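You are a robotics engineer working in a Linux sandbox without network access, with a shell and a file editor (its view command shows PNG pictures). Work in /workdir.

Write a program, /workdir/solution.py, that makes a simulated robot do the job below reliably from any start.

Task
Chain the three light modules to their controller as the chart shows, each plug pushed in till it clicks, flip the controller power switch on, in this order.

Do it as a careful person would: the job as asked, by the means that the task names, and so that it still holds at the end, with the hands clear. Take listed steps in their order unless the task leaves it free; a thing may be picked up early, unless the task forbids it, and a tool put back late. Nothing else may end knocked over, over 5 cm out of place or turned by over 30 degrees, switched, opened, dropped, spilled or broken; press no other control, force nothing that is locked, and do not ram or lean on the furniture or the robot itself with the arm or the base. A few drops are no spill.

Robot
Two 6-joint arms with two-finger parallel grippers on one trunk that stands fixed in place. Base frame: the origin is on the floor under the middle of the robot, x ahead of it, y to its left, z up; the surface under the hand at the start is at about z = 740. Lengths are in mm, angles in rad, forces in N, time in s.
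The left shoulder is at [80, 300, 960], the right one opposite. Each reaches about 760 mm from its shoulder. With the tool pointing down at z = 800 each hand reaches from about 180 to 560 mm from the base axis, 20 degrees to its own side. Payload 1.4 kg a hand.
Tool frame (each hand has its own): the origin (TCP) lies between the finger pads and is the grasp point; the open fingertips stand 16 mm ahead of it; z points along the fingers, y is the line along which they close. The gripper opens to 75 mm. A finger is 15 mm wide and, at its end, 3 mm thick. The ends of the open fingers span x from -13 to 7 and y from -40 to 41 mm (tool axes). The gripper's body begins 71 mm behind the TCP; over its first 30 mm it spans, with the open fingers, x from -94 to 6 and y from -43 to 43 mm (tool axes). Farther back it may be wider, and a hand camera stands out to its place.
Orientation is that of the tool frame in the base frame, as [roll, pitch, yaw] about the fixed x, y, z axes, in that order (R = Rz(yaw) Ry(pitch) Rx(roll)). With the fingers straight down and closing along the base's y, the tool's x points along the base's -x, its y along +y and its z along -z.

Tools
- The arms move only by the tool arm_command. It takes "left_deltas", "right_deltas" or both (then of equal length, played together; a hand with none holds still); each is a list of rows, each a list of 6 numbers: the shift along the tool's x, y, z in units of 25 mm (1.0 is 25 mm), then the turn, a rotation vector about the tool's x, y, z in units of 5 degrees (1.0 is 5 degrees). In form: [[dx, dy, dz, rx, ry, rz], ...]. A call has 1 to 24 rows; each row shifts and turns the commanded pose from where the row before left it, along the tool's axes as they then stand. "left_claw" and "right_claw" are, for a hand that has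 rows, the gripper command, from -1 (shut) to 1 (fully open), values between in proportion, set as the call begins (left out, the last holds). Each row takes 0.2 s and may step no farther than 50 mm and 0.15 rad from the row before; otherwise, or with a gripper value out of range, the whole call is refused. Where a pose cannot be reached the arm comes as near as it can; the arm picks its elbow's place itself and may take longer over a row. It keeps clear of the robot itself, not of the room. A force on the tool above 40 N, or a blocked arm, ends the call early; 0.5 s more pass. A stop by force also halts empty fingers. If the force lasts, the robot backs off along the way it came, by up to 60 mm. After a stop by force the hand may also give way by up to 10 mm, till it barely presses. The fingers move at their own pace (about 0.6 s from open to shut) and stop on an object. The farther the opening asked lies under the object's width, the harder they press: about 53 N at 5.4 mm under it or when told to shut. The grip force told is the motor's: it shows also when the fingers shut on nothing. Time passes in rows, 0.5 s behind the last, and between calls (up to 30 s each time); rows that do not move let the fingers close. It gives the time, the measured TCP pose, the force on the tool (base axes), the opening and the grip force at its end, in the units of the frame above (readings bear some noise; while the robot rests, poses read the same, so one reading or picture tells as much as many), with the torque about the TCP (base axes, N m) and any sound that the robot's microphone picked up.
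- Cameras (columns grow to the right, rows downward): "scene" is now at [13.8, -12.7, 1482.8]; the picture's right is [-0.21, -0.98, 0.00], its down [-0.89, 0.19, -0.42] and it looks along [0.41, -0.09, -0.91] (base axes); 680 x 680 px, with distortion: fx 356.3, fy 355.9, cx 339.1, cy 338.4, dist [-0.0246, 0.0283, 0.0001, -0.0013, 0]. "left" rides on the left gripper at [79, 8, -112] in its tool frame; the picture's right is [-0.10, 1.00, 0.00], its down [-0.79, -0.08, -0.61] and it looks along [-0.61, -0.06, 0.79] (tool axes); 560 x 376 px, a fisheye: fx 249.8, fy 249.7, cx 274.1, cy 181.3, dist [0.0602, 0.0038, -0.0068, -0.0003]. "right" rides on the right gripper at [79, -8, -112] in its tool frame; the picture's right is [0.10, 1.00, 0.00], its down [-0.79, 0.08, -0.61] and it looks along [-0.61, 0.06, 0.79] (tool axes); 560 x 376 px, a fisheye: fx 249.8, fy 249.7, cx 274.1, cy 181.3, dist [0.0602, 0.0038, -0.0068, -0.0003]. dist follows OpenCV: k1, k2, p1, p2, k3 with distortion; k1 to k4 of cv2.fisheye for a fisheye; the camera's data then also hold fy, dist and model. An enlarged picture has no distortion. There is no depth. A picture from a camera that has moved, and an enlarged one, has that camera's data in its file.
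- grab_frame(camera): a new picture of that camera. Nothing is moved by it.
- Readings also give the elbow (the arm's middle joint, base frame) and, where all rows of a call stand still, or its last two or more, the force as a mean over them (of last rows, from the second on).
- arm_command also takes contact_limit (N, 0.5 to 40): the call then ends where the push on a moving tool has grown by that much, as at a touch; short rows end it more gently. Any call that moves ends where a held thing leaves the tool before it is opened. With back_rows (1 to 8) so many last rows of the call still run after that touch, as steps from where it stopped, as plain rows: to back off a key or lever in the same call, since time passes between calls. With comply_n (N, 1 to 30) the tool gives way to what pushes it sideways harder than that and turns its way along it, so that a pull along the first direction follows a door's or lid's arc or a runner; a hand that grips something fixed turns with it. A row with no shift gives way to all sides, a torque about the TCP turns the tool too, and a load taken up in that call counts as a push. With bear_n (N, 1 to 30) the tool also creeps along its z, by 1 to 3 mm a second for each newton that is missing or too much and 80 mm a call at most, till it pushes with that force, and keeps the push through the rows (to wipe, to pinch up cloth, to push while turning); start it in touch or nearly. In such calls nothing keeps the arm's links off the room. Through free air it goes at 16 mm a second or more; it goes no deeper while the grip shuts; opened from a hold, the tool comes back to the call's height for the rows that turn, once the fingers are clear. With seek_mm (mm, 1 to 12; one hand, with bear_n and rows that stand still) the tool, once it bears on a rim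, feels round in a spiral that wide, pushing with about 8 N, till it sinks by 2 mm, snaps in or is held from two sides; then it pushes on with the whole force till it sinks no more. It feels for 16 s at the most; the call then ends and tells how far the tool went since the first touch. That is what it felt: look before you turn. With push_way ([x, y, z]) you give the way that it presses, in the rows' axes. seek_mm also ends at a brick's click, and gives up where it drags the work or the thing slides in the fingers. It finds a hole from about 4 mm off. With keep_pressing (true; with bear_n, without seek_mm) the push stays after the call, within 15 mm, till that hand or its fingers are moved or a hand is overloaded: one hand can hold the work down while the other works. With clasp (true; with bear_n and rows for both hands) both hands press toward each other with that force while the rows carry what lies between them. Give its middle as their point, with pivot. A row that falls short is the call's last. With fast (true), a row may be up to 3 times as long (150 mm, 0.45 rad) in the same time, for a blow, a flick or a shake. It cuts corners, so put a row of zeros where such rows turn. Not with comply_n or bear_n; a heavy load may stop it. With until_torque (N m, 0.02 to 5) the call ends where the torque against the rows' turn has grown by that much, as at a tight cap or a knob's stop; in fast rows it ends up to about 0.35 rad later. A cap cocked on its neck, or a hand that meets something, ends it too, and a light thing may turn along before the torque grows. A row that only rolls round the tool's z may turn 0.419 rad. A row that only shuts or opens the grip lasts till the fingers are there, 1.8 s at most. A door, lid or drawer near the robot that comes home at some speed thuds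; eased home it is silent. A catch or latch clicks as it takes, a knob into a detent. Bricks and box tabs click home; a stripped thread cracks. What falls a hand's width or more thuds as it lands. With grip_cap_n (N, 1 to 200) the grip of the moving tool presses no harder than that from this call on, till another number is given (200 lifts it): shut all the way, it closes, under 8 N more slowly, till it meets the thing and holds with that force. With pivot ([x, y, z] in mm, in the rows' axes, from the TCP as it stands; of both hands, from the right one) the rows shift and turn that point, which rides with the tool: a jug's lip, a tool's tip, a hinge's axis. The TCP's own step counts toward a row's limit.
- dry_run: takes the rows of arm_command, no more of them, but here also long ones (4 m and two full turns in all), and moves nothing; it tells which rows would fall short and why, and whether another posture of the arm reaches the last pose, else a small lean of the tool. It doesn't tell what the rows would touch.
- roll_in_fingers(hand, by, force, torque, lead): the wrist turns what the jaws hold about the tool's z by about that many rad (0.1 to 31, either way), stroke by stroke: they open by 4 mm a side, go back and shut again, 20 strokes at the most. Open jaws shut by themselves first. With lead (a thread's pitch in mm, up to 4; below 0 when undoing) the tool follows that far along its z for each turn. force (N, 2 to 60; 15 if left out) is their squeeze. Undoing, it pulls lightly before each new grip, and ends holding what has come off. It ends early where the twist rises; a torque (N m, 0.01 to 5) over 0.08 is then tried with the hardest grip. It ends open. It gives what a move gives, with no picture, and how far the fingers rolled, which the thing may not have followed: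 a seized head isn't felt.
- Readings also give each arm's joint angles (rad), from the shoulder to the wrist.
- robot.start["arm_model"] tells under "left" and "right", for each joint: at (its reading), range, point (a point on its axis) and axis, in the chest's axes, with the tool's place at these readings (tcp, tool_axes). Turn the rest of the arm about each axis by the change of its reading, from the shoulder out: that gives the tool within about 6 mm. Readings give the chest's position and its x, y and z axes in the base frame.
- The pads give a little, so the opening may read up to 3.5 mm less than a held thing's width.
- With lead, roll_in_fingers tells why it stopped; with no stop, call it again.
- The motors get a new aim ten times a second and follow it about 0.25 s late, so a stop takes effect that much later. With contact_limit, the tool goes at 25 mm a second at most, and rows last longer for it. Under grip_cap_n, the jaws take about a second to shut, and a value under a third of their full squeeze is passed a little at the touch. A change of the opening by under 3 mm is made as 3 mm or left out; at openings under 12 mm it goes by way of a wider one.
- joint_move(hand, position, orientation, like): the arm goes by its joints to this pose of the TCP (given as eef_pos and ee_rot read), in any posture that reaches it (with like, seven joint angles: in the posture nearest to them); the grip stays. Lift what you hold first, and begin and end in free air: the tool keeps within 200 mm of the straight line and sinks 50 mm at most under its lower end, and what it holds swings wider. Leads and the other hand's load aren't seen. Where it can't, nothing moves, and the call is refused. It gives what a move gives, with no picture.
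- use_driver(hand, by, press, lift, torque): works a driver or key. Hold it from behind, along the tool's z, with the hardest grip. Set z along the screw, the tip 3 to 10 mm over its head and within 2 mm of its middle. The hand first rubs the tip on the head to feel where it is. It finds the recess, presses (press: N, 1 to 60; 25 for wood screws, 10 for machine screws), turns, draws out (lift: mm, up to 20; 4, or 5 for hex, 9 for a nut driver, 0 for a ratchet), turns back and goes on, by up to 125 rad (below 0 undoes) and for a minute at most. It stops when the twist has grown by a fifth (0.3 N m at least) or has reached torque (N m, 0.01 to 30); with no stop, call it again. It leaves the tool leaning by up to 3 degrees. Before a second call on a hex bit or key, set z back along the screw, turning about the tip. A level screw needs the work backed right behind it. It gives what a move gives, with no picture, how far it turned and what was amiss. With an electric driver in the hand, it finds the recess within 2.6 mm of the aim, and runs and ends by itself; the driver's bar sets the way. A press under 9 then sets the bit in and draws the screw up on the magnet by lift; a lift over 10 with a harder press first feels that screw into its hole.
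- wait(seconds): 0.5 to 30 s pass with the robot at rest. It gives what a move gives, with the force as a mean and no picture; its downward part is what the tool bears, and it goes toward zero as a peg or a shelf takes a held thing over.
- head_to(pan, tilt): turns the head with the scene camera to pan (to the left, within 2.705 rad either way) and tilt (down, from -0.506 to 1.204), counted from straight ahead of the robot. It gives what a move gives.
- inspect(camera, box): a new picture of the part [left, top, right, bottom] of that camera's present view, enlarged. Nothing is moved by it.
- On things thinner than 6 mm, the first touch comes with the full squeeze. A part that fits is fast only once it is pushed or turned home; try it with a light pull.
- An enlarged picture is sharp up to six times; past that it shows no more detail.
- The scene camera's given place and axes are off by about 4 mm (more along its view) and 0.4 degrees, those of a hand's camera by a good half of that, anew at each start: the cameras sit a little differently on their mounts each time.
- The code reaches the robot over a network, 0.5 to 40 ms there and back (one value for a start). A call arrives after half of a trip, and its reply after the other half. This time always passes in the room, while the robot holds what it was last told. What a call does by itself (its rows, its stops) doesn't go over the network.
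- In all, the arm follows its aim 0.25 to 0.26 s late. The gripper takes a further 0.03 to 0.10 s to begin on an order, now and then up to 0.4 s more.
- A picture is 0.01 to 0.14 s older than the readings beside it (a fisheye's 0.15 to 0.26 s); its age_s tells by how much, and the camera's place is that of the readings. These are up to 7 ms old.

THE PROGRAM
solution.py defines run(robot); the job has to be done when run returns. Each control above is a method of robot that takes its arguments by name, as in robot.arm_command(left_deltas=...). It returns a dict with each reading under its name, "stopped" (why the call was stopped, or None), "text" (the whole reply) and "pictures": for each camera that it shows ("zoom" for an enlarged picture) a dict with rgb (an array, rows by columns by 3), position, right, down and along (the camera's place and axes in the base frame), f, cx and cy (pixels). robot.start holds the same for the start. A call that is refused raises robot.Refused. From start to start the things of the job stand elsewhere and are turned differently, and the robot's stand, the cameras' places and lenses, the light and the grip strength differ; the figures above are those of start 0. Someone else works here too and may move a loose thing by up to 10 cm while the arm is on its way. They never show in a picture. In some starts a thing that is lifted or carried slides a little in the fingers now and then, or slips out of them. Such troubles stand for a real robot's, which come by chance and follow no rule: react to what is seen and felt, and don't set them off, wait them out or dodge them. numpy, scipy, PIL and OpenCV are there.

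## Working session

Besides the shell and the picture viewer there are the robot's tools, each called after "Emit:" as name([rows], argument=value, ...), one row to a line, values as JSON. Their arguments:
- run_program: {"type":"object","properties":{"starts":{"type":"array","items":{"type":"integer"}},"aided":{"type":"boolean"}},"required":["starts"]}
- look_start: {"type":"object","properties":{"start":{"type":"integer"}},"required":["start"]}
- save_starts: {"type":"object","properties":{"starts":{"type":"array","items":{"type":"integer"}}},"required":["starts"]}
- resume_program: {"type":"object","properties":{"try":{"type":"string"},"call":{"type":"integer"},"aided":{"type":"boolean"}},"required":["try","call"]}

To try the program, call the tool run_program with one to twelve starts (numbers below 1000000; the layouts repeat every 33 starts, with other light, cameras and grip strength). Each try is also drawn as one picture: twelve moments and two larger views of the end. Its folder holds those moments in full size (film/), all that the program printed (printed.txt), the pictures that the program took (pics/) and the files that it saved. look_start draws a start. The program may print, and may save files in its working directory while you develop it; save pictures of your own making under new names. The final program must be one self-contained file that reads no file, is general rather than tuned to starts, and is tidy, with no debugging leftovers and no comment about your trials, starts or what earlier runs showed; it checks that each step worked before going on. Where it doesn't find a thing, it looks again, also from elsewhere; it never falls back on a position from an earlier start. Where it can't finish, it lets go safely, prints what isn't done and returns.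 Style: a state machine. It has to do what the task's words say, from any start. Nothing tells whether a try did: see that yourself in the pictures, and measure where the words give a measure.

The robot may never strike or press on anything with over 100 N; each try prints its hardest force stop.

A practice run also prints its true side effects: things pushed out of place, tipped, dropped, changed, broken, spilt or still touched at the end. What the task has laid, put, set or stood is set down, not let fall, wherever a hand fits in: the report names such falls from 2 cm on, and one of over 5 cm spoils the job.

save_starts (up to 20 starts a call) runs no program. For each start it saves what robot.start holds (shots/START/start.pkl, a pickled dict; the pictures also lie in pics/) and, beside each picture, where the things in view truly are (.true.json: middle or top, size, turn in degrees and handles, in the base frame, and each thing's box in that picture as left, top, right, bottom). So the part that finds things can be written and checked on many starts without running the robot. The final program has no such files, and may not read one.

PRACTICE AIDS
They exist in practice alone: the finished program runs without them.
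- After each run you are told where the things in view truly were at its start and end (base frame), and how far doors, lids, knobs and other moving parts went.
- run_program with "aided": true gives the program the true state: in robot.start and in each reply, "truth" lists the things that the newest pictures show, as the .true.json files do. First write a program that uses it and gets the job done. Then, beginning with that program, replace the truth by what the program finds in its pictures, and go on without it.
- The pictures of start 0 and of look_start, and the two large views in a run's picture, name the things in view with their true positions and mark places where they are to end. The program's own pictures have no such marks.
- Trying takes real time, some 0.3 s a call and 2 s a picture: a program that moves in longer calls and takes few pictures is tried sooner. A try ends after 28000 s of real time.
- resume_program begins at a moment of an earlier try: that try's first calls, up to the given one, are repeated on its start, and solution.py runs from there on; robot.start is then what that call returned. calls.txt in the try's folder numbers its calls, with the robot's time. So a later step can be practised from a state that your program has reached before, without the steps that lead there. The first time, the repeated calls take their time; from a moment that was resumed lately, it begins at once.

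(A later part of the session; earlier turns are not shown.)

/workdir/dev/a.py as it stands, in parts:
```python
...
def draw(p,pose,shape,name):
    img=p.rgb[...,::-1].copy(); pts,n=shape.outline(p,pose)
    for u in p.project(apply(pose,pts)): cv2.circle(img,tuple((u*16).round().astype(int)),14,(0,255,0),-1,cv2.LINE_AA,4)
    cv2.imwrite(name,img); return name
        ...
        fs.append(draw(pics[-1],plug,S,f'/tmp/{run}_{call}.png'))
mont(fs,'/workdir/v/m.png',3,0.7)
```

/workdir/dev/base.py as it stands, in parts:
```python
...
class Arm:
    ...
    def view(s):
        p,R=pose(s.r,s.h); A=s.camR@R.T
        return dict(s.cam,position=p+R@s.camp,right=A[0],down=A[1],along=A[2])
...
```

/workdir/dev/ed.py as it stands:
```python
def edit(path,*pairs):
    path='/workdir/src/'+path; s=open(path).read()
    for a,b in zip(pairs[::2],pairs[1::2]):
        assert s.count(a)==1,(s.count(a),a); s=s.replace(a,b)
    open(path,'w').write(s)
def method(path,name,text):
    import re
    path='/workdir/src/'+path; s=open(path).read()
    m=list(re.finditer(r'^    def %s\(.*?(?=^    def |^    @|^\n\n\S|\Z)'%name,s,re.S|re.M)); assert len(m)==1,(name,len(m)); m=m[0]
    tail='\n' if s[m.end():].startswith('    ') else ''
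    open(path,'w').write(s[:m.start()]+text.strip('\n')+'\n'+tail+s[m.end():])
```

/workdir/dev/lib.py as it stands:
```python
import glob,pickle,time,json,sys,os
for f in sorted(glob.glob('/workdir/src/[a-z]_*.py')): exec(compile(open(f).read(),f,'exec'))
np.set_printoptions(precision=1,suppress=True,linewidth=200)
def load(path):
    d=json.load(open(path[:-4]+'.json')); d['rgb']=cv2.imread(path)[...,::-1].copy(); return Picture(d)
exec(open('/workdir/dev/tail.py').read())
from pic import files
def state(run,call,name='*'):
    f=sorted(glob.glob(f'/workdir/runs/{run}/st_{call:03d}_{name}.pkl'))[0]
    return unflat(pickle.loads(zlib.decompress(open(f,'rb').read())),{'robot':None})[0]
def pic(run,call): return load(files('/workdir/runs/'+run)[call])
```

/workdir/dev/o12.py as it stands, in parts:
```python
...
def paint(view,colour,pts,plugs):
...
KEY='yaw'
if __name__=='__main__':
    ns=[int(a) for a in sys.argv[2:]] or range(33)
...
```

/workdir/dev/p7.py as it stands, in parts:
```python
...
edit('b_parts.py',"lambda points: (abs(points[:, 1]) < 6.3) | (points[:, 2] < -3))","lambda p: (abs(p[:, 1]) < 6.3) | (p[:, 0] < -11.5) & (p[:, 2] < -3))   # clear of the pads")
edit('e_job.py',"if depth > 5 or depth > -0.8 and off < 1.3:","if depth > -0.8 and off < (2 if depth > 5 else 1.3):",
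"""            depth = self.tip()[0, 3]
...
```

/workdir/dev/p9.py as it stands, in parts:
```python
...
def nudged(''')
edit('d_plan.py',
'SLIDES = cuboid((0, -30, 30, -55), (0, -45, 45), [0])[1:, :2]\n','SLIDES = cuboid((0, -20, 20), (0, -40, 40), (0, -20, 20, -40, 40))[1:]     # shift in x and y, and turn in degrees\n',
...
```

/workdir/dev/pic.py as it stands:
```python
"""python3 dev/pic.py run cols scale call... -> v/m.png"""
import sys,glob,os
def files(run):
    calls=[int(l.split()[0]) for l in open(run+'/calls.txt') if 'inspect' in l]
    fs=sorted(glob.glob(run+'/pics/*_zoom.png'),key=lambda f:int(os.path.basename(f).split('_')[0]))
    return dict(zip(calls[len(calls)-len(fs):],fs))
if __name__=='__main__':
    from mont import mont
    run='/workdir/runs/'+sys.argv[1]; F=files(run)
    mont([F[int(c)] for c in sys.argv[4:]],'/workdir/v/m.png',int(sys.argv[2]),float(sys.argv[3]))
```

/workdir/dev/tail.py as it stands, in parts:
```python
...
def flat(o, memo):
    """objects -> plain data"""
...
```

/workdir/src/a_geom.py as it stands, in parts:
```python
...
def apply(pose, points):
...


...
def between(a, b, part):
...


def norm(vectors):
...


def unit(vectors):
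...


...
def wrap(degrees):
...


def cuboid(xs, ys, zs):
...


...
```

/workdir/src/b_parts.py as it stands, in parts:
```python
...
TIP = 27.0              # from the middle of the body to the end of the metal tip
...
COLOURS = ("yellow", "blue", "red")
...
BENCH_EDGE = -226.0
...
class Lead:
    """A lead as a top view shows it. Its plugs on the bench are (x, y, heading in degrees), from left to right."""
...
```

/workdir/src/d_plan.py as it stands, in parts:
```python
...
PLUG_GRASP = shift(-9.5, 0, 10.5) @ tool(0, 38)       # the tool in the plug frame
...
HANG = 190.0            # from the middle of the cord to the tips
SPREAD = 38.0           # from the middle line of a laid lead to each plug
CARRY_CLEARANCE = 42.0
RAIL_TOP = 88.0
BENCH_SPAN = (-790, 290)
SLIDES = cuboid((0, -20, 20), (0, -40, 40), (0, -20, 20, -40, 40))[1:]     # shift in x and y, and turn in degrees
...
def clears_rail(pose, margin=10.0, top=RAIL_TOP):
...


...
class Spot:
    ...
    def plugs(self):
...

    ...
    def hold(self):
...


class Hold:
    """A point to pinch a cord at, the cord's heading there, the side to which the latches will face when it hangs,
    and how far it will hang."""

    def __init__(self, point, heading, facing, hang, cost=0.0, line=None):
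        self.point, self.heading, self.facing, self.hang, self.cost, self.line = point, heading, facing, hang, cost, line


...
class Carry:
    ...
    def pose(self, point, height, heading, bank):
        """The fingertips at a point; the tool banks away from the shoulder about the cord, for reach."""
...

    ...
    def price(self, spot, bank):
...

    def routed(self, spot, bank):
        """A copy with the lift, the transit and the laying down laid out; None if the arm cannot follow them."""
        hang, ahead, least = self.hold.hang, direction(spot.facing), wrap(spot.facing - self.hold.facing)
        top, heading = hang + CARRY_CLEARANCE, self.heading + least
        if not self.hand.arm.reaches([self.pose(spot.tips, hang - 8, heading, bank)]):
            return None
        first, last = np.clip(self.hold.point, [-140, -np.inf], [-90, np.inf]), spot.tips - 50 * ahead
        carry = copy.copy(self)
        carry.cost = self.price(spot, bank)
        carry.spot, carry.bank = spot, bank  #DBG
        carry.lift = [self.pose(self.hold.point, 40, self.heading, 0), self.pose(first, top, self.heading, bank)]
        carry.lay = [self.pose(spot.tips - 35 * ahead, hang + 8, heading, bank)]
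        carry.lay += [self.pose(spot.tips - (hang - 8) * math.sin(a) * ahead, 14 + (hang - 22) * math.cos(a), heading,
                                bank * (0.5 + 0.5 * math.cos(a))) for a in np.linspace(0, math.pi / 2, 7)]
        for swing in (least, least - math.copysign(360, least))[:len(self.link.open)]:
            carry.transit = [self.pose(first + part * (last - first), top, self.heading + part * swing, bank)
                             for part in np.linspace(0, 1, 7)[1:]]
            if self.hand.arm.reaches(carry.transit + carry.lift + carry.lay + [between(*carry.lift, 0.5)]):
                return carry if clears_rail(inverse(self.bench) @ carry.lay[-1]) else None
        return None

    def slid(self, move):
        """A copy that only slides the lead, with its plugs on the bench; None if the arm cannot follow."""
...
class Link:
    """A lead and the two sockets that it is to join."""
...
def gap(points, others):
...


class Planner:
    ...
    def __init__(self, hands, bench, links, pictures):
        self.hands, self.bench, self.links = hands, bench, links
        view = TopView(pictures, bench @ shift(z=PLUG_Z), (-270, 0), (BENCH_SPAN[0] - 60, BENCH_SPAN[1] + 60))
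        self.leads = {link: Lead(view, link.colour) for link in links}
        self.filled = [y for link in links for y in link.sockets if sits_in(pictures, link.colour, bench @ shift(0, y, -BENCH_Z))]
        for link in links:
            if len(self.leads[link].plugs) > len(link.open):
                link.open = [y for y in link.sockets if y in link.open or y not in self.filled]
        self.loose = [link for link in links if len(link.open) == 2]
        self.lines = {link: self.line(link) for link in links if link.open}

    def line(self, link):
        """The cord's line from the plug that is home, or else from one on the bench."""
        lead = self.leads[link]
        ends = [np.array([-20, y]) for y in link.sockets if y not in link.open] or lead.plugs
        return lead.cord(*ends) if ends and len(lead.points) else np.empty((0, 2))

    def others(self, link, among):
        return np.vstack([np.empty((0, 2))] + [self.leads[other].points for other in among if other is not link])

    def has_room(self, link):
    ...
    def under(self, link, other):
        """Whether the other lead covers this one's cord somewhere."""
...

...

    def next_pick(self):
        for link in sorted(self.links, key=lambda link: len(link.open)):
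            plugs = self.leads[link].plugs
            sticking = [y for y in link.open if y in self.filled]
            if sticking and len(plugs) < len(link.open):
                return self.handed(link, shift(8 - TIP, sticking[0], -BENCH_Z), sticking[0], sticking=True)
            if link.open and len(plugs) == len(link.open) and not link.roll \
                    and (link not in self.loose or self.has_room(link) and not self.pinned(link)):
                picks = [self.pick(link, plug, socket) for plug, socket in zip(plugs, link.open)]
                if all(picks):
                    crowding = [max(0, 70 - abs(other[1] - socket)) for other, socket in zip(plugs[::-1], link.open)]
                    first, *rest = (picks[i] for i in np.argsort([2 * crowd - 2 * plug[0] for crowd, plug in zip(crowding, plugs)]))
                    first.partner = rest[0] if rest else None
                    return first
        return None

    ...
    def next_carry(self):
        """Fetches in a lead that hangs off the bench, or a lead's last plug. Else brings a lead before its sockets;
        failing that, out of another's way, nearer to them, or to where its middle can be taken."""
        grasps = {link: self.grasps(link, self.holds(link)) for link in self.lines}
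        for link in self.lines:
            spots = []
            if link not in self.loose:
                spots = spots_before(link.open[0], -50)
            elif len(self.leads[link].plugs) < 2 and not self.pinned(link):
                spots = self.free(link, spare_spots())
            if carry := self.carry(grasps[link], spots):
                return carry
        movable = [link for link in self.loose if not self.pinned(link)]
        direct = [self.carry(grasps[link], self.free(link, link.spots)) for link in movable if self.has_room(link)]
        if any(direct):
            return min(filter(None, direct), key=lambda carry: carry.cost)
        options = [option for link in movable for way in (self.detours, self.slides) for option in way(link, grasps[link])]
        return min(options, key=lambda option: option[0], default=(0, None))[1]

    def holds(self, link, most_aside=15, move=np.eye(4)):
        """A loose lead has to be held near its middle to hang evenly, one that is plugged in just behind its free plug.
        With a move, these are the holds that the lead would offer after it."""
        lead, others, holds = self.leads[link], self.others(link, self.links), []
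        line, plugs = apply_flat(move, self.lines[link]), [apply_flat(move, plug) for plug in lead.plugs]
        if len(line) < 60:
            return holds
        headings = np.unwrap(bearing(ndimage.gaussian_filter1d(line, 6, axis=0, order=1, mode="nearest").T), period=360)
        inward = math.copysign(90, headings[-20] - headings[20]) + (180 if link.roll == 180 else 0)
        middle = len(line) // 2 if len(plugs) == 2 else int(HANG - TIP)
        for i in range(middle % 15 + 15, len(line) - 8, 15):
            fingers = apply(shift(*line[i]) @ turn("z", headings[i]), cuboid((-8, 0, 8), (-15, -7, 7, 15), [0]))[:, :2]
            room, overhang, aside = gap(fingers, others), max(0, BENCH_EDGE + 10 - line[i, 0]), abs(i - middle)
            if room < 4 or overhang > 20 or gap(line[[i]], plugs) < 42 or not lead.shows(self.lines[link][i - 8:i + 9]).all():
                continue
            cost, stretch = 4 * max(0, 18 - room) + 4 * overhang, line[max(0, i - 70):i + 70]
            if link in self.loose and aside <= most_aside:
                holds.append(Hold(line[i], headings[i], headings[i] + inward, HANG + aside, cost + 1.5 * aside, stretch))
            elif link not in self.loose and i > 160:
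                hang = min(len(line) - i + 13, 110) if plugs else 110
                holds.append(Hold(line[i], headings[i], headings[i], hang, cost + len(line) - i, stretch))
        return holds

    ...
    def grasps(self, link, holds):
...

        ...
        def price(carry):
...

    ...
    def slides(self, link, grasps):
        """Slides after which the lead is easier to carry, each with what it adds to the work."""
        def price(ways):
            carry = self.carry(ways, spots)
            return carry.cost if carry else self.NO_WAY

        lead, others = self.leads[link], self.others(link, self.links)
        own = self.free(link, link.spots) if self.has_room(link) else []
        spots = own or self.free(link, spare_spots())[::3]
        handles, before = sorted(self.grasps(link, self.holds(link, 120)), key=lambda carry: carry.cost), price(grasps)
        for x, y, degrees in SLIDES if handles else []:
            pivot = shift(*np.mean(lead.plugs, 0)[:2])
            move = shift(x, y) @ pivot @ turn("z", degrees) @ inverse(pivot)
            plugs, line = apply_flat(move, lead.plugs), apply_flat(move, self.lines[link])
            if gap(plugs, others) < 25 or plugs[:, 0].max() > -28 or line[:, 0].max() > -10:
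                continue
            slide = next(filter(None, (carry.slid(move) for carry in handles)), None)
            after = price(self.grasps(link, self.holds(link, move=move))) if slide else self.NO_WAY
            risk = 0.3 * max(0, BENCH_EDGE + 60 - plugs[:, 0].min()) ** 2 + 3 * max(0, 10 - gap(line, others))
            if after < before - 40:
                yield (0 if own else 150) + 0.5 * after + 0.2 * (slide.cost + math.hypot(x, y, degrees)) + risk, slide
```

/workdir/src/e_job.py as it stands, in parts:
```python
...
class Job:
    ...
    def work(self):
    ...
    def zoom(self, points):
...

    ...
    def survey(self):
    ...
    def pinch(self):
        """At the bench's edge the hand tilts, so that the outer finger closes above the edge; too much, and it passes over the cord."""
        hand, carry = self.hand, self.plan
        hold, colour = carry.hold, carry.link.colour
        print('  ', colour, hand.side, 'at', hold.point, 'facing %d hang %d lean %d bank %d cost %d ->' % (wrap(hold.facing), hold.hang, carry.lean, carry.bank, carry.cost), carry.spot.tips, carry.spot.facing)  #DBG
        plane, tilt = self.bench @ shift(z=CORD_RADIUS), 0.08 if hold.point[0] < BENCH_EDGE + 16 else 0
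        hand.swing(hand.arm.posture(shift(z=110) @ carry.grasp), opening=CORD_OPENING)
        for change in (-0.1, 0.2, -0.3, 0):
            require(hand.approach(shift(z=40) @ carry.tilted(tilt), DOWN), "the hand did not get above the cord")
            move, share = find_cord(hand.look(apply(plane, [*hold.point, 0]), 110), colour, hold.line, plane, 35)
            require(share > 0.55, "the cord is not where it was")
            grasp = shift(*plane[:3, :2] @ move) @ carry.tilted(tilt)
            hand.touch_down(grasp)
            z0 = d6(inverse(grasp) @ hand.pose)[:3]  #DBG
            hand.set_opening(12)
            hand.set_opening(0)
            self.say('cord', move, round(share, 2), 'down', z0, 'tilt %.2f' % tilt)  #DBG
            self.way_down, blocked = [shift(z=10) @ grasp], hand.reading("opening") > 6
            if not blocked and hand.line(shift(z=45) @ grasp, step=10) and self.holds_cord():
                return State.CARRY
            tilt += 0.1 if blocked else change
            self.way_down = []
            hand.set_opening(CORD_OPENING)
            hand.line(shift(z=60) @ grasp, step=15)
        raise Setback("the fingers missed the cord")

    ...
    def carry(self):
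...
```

```bash
cd /workdir/dev && python3 - <<'E'
from ed import *
method('b_parts.py','cord','''
    def route(self, cost, starts, end=None):
        """The cheapest way from one of the starts to the end, or else to the cord's farthest point on the bench."""
        index = np.arange(cost.size).reshape(cost.shape)
        pairs = [(index[:-1], index[1:], 1), (index[:, :-1], index[:, 1:], 1),
                 (index[:-1, :-1], index[1:, 1:], 2 ** 0.5), (index[:-1, 1:], index[1:, :-1], 2 ** 0.5)]
        a, b, length = (np.concatenate([np.broadcast_to(pair[i], pair[0].shape).ravel() for pair in pairs]) for i in range(3))
        graph = sparse.csr_matrix((length * (cost.flat[a] + cost.flat[b]) / 2, (a, b)), (cost.size, cost.size))
        points, cells = np.argwhere(self.mask) + self.view.corner, index[self.mask]
        firsts = [cells[norm(points - start[:2]).argmin()] for start in starts]
        far, previous, _ = dijkstra(graph, directed=False, indices=firsts, return_predecessors=True, min_only=True)
        merit = np.where((points[:, 0] > BENCH_EDGE) & (far[cells] < 900), far[cells], 0) if end is None else -norm(points - end[:2])
        path = [cells[merit.argmax()]]
        while path[-1] not in firsts:
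            path.append(previous[path[-1]])
        return np.c_[np.unravel_index(path[::-1], cost.shape)] + self.view.corner

    def cord(self, start, end=None):
        """The cord's line, a point each millimetre, to the end or as far as it lies on the bench.
        It bridges short gaps, and where the two halves cross it goes out along one side of their loop and back along the other."""
        cost = 1 + 60 * (1 - cv2.GaussianBlur(self.mask.astype(np.float32), (0, 0), 1.5)) ** 4
        way = self.route(cost, [start], end)
        if end is not None and len(way) < 190:
            out = self.route(cost, [start, end])
            cv2.circle(cost, (out[-12:][0] - self.view.corner)[::-1].astype(int).tolist(), 6, 1000, -1)
            way = np.vstack([out, self.route(cost, out[-1:], max(start, end, key=lambda plug: norm(plug[:2] - out[0])))])
        line = ndimage.gaussian_filter1d(way, 3, axis=0, mode="nearest")
        along = np.r_[0, np.cumsum(norm(np.diff(line, axis=0)))]
        return np.stack([np.interp(np.arange(along[-1] + 1), along, line[:, i]) for i in range(2)], 1)
''')
E
cat > o15.py <<'E'
"""cord lines in all recorded top views"""
exec(open('lib.py').read())
from multiprocessing import Pool
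def views(run):
    im=cv2.imread(f'/workdir/runs/{run}/top.png')[...,::-1]
    for i in range(im.shape[0]//270):
        v=object.__new__(TopView); v.rgb=im[i*270:(i+1)*270][::-1,::-1].copy(); v.corner=np.array([-270,350-v.rgb.shape[1]],float); yield i,v
def one(run):
    out=[];seen=set()
    for i,v in views(run):
        for c in COLOURS:
            l=Lead(v,c); key=(c,tuple((np.array(l.plugs)[:,:2]//4).ravel())) if len(l.plugs)==2 else None
            if key and key not in seen:
                seen.add(key); line=l.cord(*l.plugs); im=None
                if not 300<len(line)<345:
                    im=v.rgb.copy()
                    for p in (line[::4]-v.corner).astype(int): cv2.circle(im,(int(p[1]),int(p[0])),1,(255,255,255),-1)
                    p=(line[len(line)//2]-v.corner).astype(int); cv2.circle(im,(int(p[1]),int(p[0])),4,(0,255,0),1)
                    y=int(np.clip(line[:,1].mean()-v.corner[1],150,im.shape[1]-150)); im=im[:,y-150:y+150][::-1,::-1,::-1].copy()
                    cv2.putText(im,f'{run} {i} {len(line)}',(3,262),0,.5,(255,255,255),1)
                out.append((len(line),im))
    return out
if __name__=='__main__':
    runs=[os.path.basename(os.path.dirname(f)) for f in sorted(glob.glob('/workdir/runs/0[23][136789]_*/top.png')) if cv2.imread(f).shape[1]==1200]
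    with Pool(2) as p: R=sum(p.map(one,runs),[])
    print(len(R),np.percentile([r[0] for r in R],[0,5,25,50,75,95,100]))
    ims=[r[1] for r in R if r[1] is not None][:30]; ims+=[ims[0]*0]*(-len(ims)%6)
    cv2.imwrite('/workdir/v/m.png',np.vstack([np.hstack(ims[i:i+6]) for i in range(0,len(ims),6)]))
E
time OMP_NUM_THREADS=1 python3 o15.py
```

```text
233 [230.  333.6 341.  344.  346.  349.  351. ]
real	0m23.886s
user	0m38.270s
sys	0m2.299s
```

View /workdir/v/m.png

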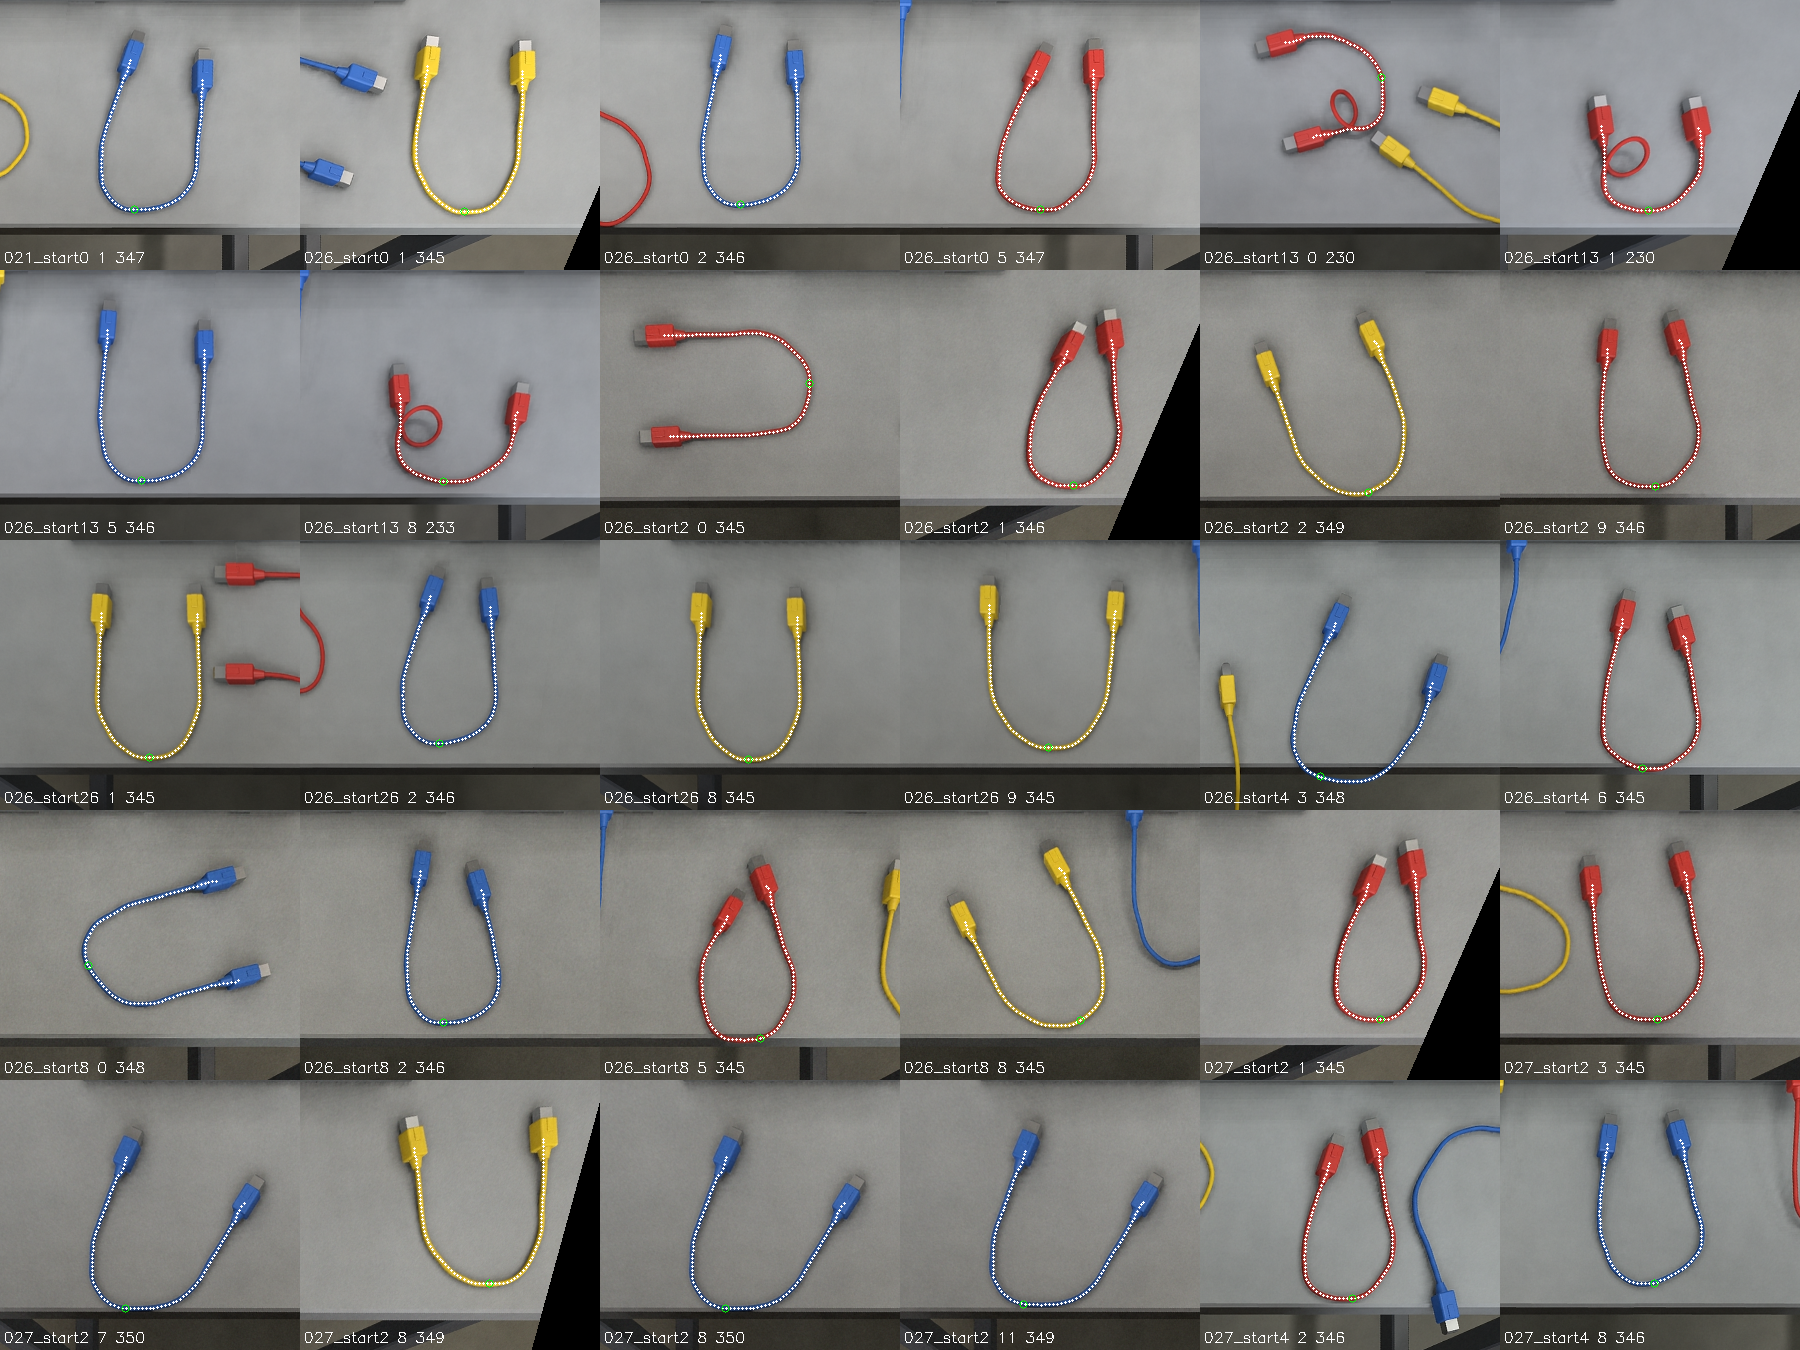

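```bash
cd /workdir/dev && sed -i 's/if not 300<len(line)<345:/if len(line)<335 or run in ("033_start112",) and c=="blue":/' o15.py && OMP_NUM_THREADS=1 python3 o15.py; grep -A1 SURVEY ../runs/027_start54/printed.txt | cut -c1-170 | head -24; grep " at \[" ../runs/027_start54/printed.txt
```

```text
233 [230.  333.6 341.  344.  346.  349.  351. ]
SURVEY 8
   [('y', [[-108, -228, 76], [-27, -228, 86]]), ('b', [[-109, -435, -92], [-176, -463, -66]]), ('r', [[-138, -10, 76], [-40, -33, 76]])] []
--
SURVEY 27
   [('y', [[-108, -228, 76], [-27, -228, 86]]), ('b', [[-109, -435, -92], [-176, -463, -66]]), ('r', [[-64, -661, -12], [-66, -738, 6]])] []
--
SURVEY 46
   [('y', [[-103, -37, 22], [-66, -104, 38]]), ('b', [[-187, -454, 142]]), ('r', [[-64, -661, -12], [-66, -738, 6]])] []
--
SURVEY 92
   [('y', [[-80, -7, 20]]), ('b', [[-187, -454, 142]]), ('r', [[-64, -661, -12], [-66, -738, 6]])] [-115]
--
SURVEY 133
   [('b', [[-187, -454, 142]]), ('r', [[-64, -661, -12], [-65, -738, 6]])] [0, -115]
--
SURVEY 152
   [('b', [[-72, -464, -6], [-76, -556, 6]]), ('r', [[-64, -661, -12], [-66, -738, 6]])] [0, -115]
--
SURVEY 173
   [('b', [[-59, -210, 0], [-44, -299, 6]]), ('r', [[-64, -661, -12], [-66, -738, 6]])] [0, -115]
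--
SURVEY 191
   [('b', [[-59, -210, 0], [-44, -299, 6]]), ('r', [[-64, -661, -12], [-65, -738, 6]])] [0, -115]
--
   red right at [-124.6 -159.7] facing 76 hang 190 lean 12 bank 25 cost 7 -> [ -17. -685.] 0
   yellow right at [ -83.9 -369. ] facing 91 hang 190 lean 24 bank 25 cost 82 -> [-44.  -57.5] 30
   blue right at [-181.7 -320.1] facing -80 hang 205 lean 12 bank 25 cost 30 -> [ -17. -510.] 0
   blue right at [-217.4 -507.3] facing -8 hang 190 lean 12 bank 25 cost 13 -> [ -17. -260.] 0
   blue right at [-195.9 -267.9] facing -175 hang 190 lean 12 bank 25 cost 7 -> [ -17. -260.] 0
   red right at [-207.  -693.3] facing 0 hang 190 lean 12 bank 25 cost 7 -> [ -17. -460.] 0
```

View /workdir/v/m.png

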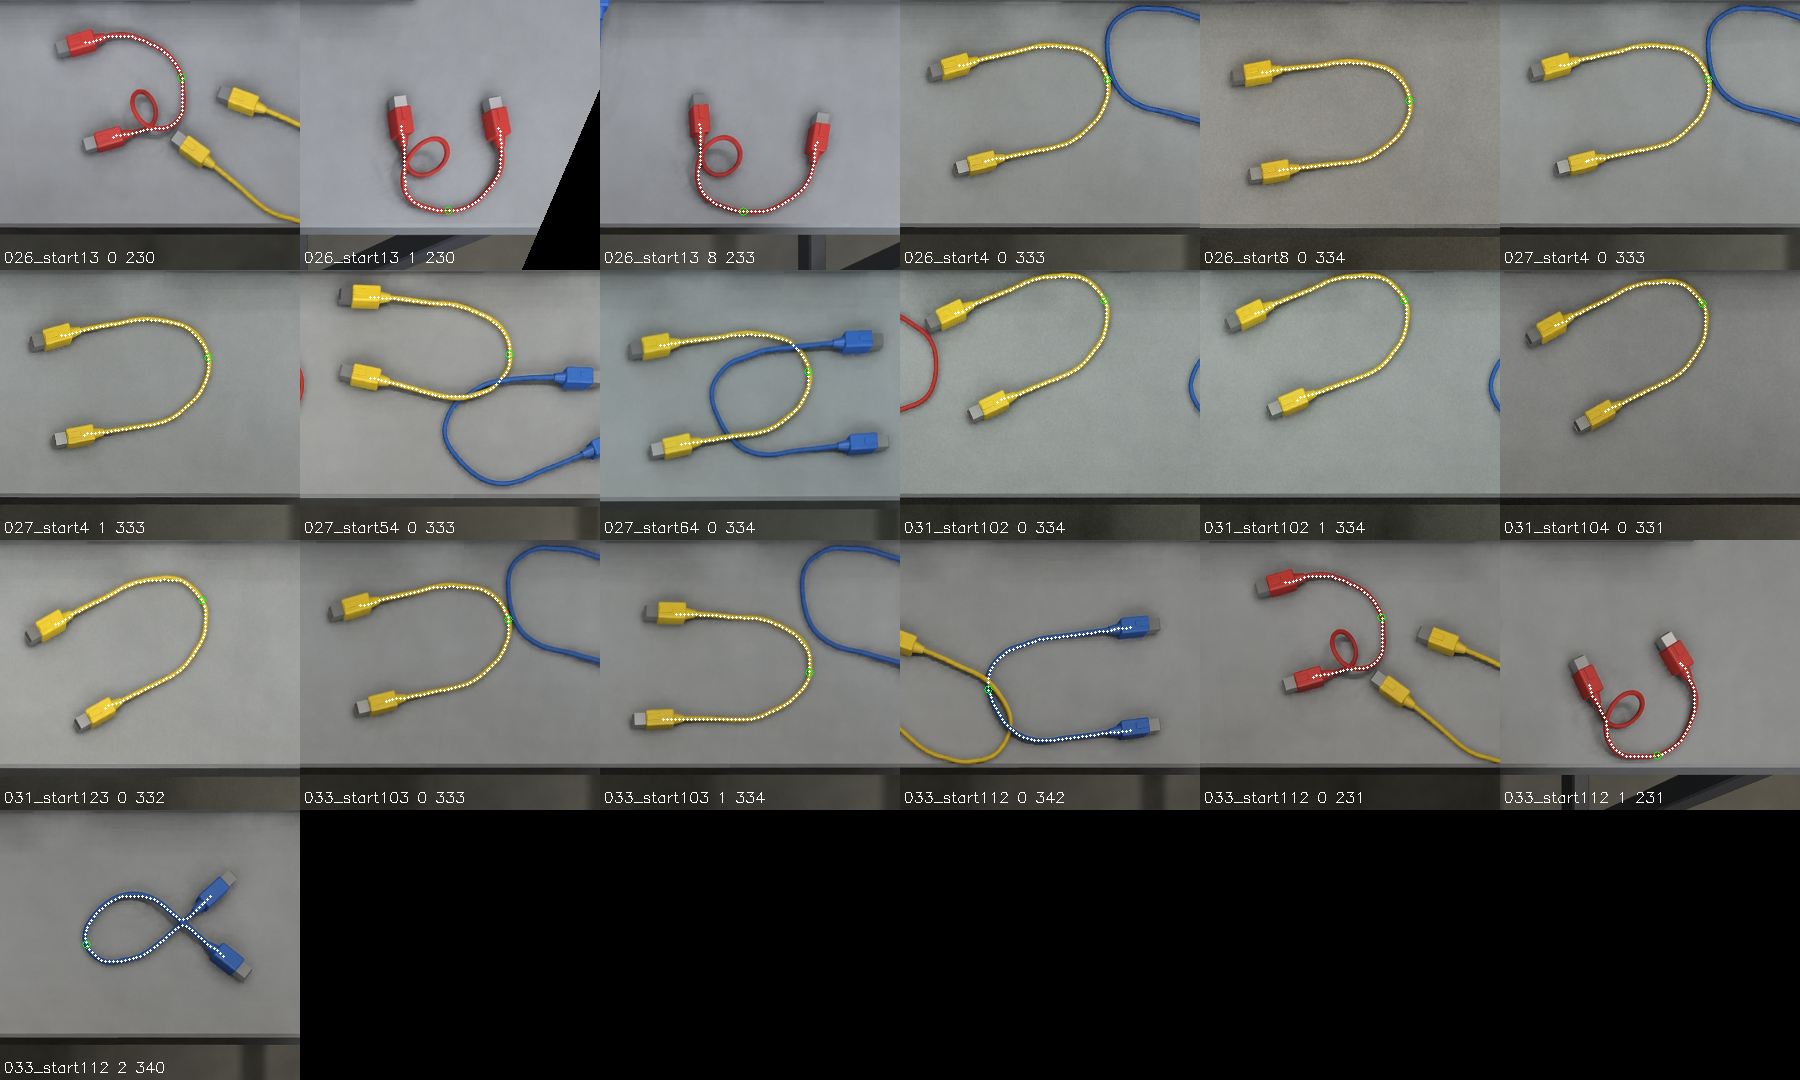

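```bash
cd /workdir/dev && python3 - <<'E'
from ed import *
edit('d_plan.py',
'''CARRY_CLEARANCE = 42.0
''','''CARRY_CLEARANCE = 42.0
DRAW = 130.0            # how far a lead is drawn along the bench, out from under another, before it is lifted
''',
'''    and how far it will hang."""

    def __init__(self, point, heading, facing, hang, cost=0.0, line=None):
        self.point, self.heading, self.facing, self.hang, self.cost, self.line = point, heading, facing, hang, cost, line
''','''    and how far it will hang. The line is the stretch of cord round it; the draw is a shift in y to be made before the lift."""

    def __init__(self, point, heading, facing, hang, cost=0.0, line=None, draw=0.0):
        self.point, self.heading, self.facing, self.hang = point, heading, facing, hang
        self.cost, self.line, self.draw = cost, line, draw
''',
'''        first, last = np.clip(self.hold.point, [-140, -np.inf], [-90, np.inf]), spot.tips - 50 * ahead
''','''        start, draw = self.hold.point, self.hold.draw
        first, last = np.array([np.clip(start[0], -140, -90), start[1] + draw]), spot.tips - 50 * ahead
''',
'''        carry.lift = [self.pose(self.hold.point, 40, self.heading, 0), self.pose(first, top, self.heading, bank)]
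''','''        carry.lift = [self.pose(start, 30, self.heading, 0), self.pose(first, top, self.heading, bank)]
        if draw:
            carry.lift.insert(1, self.pose(first, 70, self.heading, bank / 3))
''',
'''[between(*carry.lift, 0.5)]''','''[between(*carry.lift[-2:], 0.5)]''',
'''        self.lines = {link: self.line(link) for link in links if link.open}
''','''        self.lines = {link: self.line(link) for link in links}
''',
'''        return lead.cord(*ends) if ends and len(lead.points) else np.empty((0, 2))
''','''        return lead.cord(*ends) if link.open and ends and len(lead.points) else np.empty((0, 2))
''',
'''        return np.vstack([np.empty((0, 2))] + [self.leads[other].points for other in among if other is not link])
''','''        """The points that the other leads take up, hidden stretches of cord included."""
        parts = [part for other in among if other is not link for part in (self.leads[other].points, self.lines[other][::3])]
        return np.vstack([np.empty((0, 2))] + parts)
''',
'''    def next_pick(self):
''','''    def draw(self, link):
        """Lifting a lead at once would throw over another that lies on it, so it is first drawn away from its plugs."""
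        line = self.lines[link]
        covered = any(self.under(link, other) for other in self.links)
        return DRAW * unit(line[len(line) // 2] - line[[0, -1]].mean(0))[1] if covered else 0.0

    def next_pick(self):
''',
'''        if abs(heading) > 70 or abs(y - socket) > 130 or not clears_rail(pose @ PLUG_GRASP, 5) \\
                or gap(fingers, self.others(link, self.links)) < 4 or gap(fingers, plugged) < 15:
''','''        beside = np.vstack([plugged] + [other[:2] for other in self.leads[link].plugs if other is not plug])
        if abs(heading) > 70 or abs(y - socket) > 130 or not clears_rail(pose @ PLUG_GRASP, 5) \\
                or gap(fingers, self.others(link, self.links)) < 4 or gap(fingers, beside) < 15:
''',
'''        grasps = {link: self.grasps(link, self.holds(link)) for link in self.lines}
        for link in self.lines:
''','''        grasps = {link: self.grasps(link, self.holds(link)) for link in self.links if link.open}
        for link in grasps:
''',
'''        middle = len(line) // 2 if len(plugs) == 2 else int(HANG - TIP)
''','''        middle, draw = len(line) // 2 if len(plugs) == 2 else min(HALF_CORD, len(line) - 9), self.draw(link)
''',
'''(-15, -7, 7, 15), [0]))[:, :2]
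            room''','''(-15, -7, 0, 7, 15), [0]))[:, :2]
            room''',
'''cost + 1.5 * aside, stretch))''','''cost + 1.5 * aside, stretch, draw))''',
'''SPREAD = 38.0 ''','''HALF_CORD = 172         # along the cord, from its middle to that of a plug
SPREAD = 38.0 ''',
'''        """Slides after which the lead is easier to carry, each with what it adds to the work."""''',
'''        """Slides after which the lead is easier to carry, each with what it adds to the work; as a last resort, any safe one.
        A lead that is hooked into another is not pulled against it."""''',
'''        for x, y, degrees in SLIDES if handles else []:
''','''        draw = self.draw(link)
        for x, y, degrees in SLIDES if handles and lead.plugs else []:
''',
'''            if gap(plugs, others) < 25 or plugs[:, 0].max() > -28 or line[:, 0].max() > -10:
                continue
''','''            gain = (line - self.lines[link])[len(line) // 2, 1] * np.sign(draw) if draw else np.inf
            if gap(plugs, others) < 25 or plugs[:, 0].max() > -28 or line[:, 0].max() > -10 or gain < 20:
                continue
''',
'''            slide = next(filter(None, (carry.slid(move) for carry in handles)), None)
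            after = price(self.grasps(link, self.holds(link, move=move))) if slide else self.NO_WAY
            risk = 0.3 * max(0, BENCH_EDGE + 60 - plugs[:, 0].min()) ** 2 + 3 * max(0, 10 - gap(line, others))
            if after < before - 40:
                yield (0 if own else 150) + 0.5 * after + 0.2 * (slide.cost + math.hypot(x, y, degrees)) + risk, slide
''','''            if slide := next(filter(None, (carry.slid(move) for carry in handles)), None):
                after = price(self.grasps(link, self.holds(link, move=move)))
                risk = 0.3 * max(0, BENCH_EDGE + 60 - plugs[:, 0].min()) ** 2 + 3 * max(0, 10 - gap(line, others))
                idle = 3 * self.NO_WAY if after > before - 40 else 0 if own else 150
                yield idle + 0.5 * after + 0.2 * (slide.cost + math.hypot(x, y, degrees)) + risk, slide
''')
edit('e_job.py',"'facing %d hang %d lean %d bank %d cost %d ->' % (wrap(hold.facing), hold.hang,","'draw %d facing %d hang %d lean %d bank %d cost %d ->' % (hold.draw, wrap(hold.facing), hold.hang,")
E
cat o12.py
```

```text
"""planner sequence on all 33 layouts, painted from the truth"""
exec(open('/workdir/dev/lib.py').read())
from multiprocessing import Pool
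class Rb: pass
rb=Rb(); rb.start=pickle.load(open('/workdir/shots/14/start.pkl','rb'))
H=[Hand(rb,s) for s in ('left','right')]
RGB=dict(yellow=(220,190,40),blue=(40,80,190),red=(200,40,40))
def paint(view,colour,pts,plugs):
    P=lambda p:(np.array(p)-view.corner)[...,::-1].round().astype(np.int32)
    cv2.polylines(view.rgb,[P(pts)],False,RGB[colour],4)
    for x,y,h in plugs: cv2.fillConvexPoly(view.rgb,P(apply(shift(x,y)@turn('z',h),[[-14,-8,0],[14,-8,0],[14,8,0],[-14,8,0]])[:,:2]),RGB[colour])
def U(mid,h,half,depth):
    t=np.linspace(-np.pi/2,np.pi/2,14); f,s=direction(h),direction(h+90)
    pts=np.array([mid-half*s]+[mid-(depth-half+half*np.cos(u))*f+half*np.sin(u)*s for u in t]+[mid+half*s])
    return pts,[(*pts[0],h),(*pts[-1],h)]
def one(a):
    global TopView
    n,flip=a; t0=time.time(); TV=TopView
    T=json.load(open(glob.glob('/workdir/shots/%d/pics/*scene.true.json'%n)[0])); T=T if isinstance(T,list) else T['things']
    sw=[t for t in T if 'switch' in t['name']][0]['centre']; bench=shift(sw[0]-49,sw[1]-60,740)
    view=TV([],bench@shift(z=PLUG_Z),(-270,0),(BENCH_SPAN[0]-60,BENCH_SPAN[1]+60)); TopView=lambda *a:view; out=[]; W={}
    for c in (('red','yellow','blue'),('blue','yellow','red'))[flip]:
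        P=[t for t in T if t['name']==c+' plug']; mid=np.mean([p['centre'][:2] for p in P],0)-bench[:2,3]
        h=bearing(sum(direction(p[KEY]+90) for p in P)); W[c]=U(mid,h,50,146)
    L=[Link(c,s) for c,s in zip(COLOURS,LINKS)]
    for step in range(16):
        view.rgb[:]=130
        for c in W: paint(view,c,*W[c])
        if not any(l.open for l in L): break
        pl=Planner(H,bench,L,[])
        if step==0: out.append(''.join(a.colour[0]+'<'+b.colour[0]+' ' for a in L for b in L if pl.under(a,b)))
        c=pl.next_pick() or pl.next_carry()
        if c is None: out.append('STUCK'); break
        l=c.link; old=W.pop(l.colour)
        if isinstance(c,Pick):
            l.open=[]; a,b=l.sockets; W[l.colour]=([[0,a],[-120,a],[-165,(a+b)/2],[-120,b],[0,b]],[]); out.append('['+l.colour[0]+']')
        elif c.spot.facing>900:
            m=c.spot.tips; W[l.colour]=(apply_flat(c.move,old[0]),[(*apply_flat(c.move,p),p[2]+c.spot.facing-999) for p in old[1]]); out.append('%s%s SLIDE a%d l%d %d,%d t%d'%(l.colour[0],c.hand.side[0].upper(),c.hold.hang-HANG,c.lean,*m,c.spot.facing-999))
        else:
            s=c.spot; W[l.colour]=U(s.places([30],[0])[0],s.facing,42,158)
            out.append('%s%s%s%s b%d>%d%s'%(l.colour[0],c.hand.side[0].upper(),' a15'*int(c.hold.hang>HANG),' l%d'%c.lean if c.lean else '',c.bank,s.tips[1],'/%d'%s.facing if s.facing else ''))
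    else: out.append('LOOP')
    TopView=TV
    return '%d%s '%(n,'ab'[flip])+'; '.join(out)+' T%d'%(time.time()-t0)
KEY='yaw'
if __name__=='__main__':
    ns=[int(a) for a in sys.argv[2:]] or range(33)
    with Pool(2) as p:
        for r in p.imap(one,[(n,int(f)) for n in ns for f in sys.argv[1]]): print(r,flush=True)
```

```bash
cd /workdir/dev && python3 - <<'E'
s=open('o12.py').read()
s=s.replace("(('red','yellow','blue'),('blue','yellow','red'))[flip]:","(('red','yellow','blue'),('blue','yellow','red'))[flip==1]:")
s=s.replace("""        for c in W: paint(view,c,*W[c])
""","""        for c in W: paint(view,c,*W[c])
        if hooked:
            y,b=np.array(W['yellow'][0]),np.array(W['blue'][0])
            from scipy.interpolate import interp1d
            dense=lambda p:interp1d(np.r_[0,np.cumsum(norm(np.diff(p,axis=0)))],p,axis=0)(np.arange(0,norm(np.diff(p,axis=0)).sum(),1))
            y,b=dense(y),dense(b); near=np.where(cdist(y,b).min(1)<2)[0]
            if len(near):
                k=(near[0]+near[-1])//2; paint(view,'yellow',*W['yellow']); paint(view,'blue',*W['blue']); paint(view,'yellow',y[:k] if flip==2 else y[k:],[])
""")
s=s.replace("    L=[Link(c,s)","    hooked=flip>1\n    L=[Link(c,s)")
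s=s.replace("            s=c.spot; W","            hooked=hooked and l.colour=='red'\n            s=c.spot; W")
s=s.replace("' a15'*int(c.hold.hang>HANG),","' a15'*int(c.hold.hang>HANG)+(' DRAW%d'%c.hold.draw if c.hold.draw else ''),")
s=s.replace("'ab'[flip]","'abcd'[flip]")
open('o12.py','w').write(s)
E
time OMP_NUM_THREADS=1 python3 o12.py 23 13 15 17 21 31 2 6 16 25 32
```

```text
13c y<b b<y r<y ; yR a15 DRAW-114 b25>-685; bR b45>-260; [b]; rR SLIDE a60 l0 -74,37 t-40; rR b25>-460; [r]; yR a15 b45>-57; [y] T3
13d y<b b<y r<y ; yR a15 DRAW-114 b25>-685; bR b45>-260; [b]; rR SLIDE a60 l0 -74,37 t-40; rR b25>-460; [r]; yR a15 b45>-57; [y] T3
15c y<b b<y ; rR a15 l22 b0>-650; yR SLIDE a30 l0 20,-40 t0; yR DRAW-128 b25>-57/30; [y]; bR l10 b25>-260; [b]; rR b25>-460; [r] T4
15d y<b b<y ; rR a15 l22 b0>-650; yR SLIDE a30 l0 20,-40 t0; yR DRAW-128 b25>-57/30; [y]; bR l10 b25>-260; [b]; rR b25>-460; [r] T4
17c y<b b<y ; rR b25>-650; yR DRAW-129 b25>-57/30; [y]; bR l10 b25>-260; [b]; rR b0>-460; [r] T4
17d y<b b<y ; rR b25>-650; yR DRAW-129 b25>-57/30; [y]; bR l10 b25>-260; [b]; rR b0>-460; [r] T3
21c y<b b<y ; rR b25>-650; yR a15 DRAW-128 l22 b25>-57/30; [y]; bR l10 b25>-260; [b]; rR b25>-460; [r] T3
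21d y<b b<y ; rR b25>-650; yR a15 DRAW-128 l22 b25>-57/30; [y]; bR l10 b25>-260; [b]; rR b25>-460; [r] T3
31c y<b b<y ; rR a15 l-22 b25>-615; yR DRAW-128 l10 b25>-57/30; [y]; bR l10 b25>-260; [b]; rR b25>-460; [r] T3
31d y<b b<y ; rR a15 l-22 b25>-615; yR DRAW-128 l10 b25>-57/30; [y]; bR l10 b25>-260; [b]; rR b25>-460; [r] T3
2c y<b b<y ; rR b25>-545; yR a15 DRAW-126 l10 b25>-57/30; [y]; bR l10 b25>-260; [b]; [r] T3
2d y<b b<y ; rR b25>-545; yR a15 DRAW-126 l10 b25>-57/30; [y]; bR l10 b25>-260; [b]; [r] T3
6c y<b b<y ; rL SLIDE a45 l10 -70,46 t-40; rR l-22 b25>-685; yR SLIDE a30 l0 -41,-15 t-20; yR a15 DRAW-113 b25>-82/30; [y]; bR l10 b25>-260; [b]; rR b0>-460; [r] T5
6d y<b b<y ; rL SLIDE a45 l10 -70,46 t-40; rR l-22 b25>-685; yR SLIDE a30 l0 -61,-15 t-20; yR DRAW-113 b45>-57/30; [y]; bR l10 b25>-260; [b]; rR b0>-460; [r] T5
16c y<b b<y ; yR DRAW-129 l22 b0>-615; bR l10 b25>-260; [b]; rR SLIDE a60 l0 -82,52 t-40; rR b25>-460; [r]; yR b60>-57/15; [y] T3
16d y<b b<y ; yR a15 DRAW-129 l22 b0>-615; bR l10 b25>-260; [b]; rR SLIDE a60 l0 -82,52 t-40; rR b25>-460; [r]; yR b60>-57/15; [y] T4
25c y<b b<y ; rR b25>-650; yR a15 DRAW-118 l10 b25>-57/30; [y]; bR l10 b25>-260; [b]; rR b0>-460; [r] T3
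25d y<b b<y ; rR b25>-650; bL DRAW126 l-22 b0>155; rR b0>-460; [r]; yR b25>-57/30; [y]; bL l10 b45>-260; [b] T5
32c y<b b<y ; bR a15 DRAW123 l10 b45>-755/-90; rL a15 l22 b25>-90; rR b25>-460; [r]; yR l10 b25>-57/30; [y]; bR l10 b25>-260; [b] T5
32d y<b b<y ; bR a15 DRAW123 l10 b45>-755/-90; rL a15 l22 b25>-90; rR b25>-460; [r]; yR l10 b25>-57/30; [y]; bR l10 b25>-260; [b] T5
real	0m43.135s
user	1m19.774s
sys	0m3.611s
```

```bash
cd /workdir && cat > dev/x34.py <<'E'
def experiment(job):
    plain = job.carry
    shots = []
    def carry():
        hand, c = job.hand, job.plan
        if not c.hold.draw or len(c.lift) < 2: return plain()
        y = c.hold.point[1]
        def z():
            shots.append(job.zoom(apply(job.bench, cuboid((-260, 0), (y - 230, y + 230), (0, 60)))).rgb[100:460]); cv2.imwrite('draw.png', np.hstack(shots)[..., ::-1])
        for p in (c.lift[0], between(c.lift[0], c.lift[1], .5), c.lift[1], between(c.lift[1], c.lift[2], .5), c.lift[2]):
            hand.line(p, step=15); z()
        c.lift = c.lift[-1:]; plain(); job.survey()
    job.carry = carry
    job.pick = lambda: None
    job.work()
E
./mk exp dev/x34.py
```

```text
1464 solution.py
```

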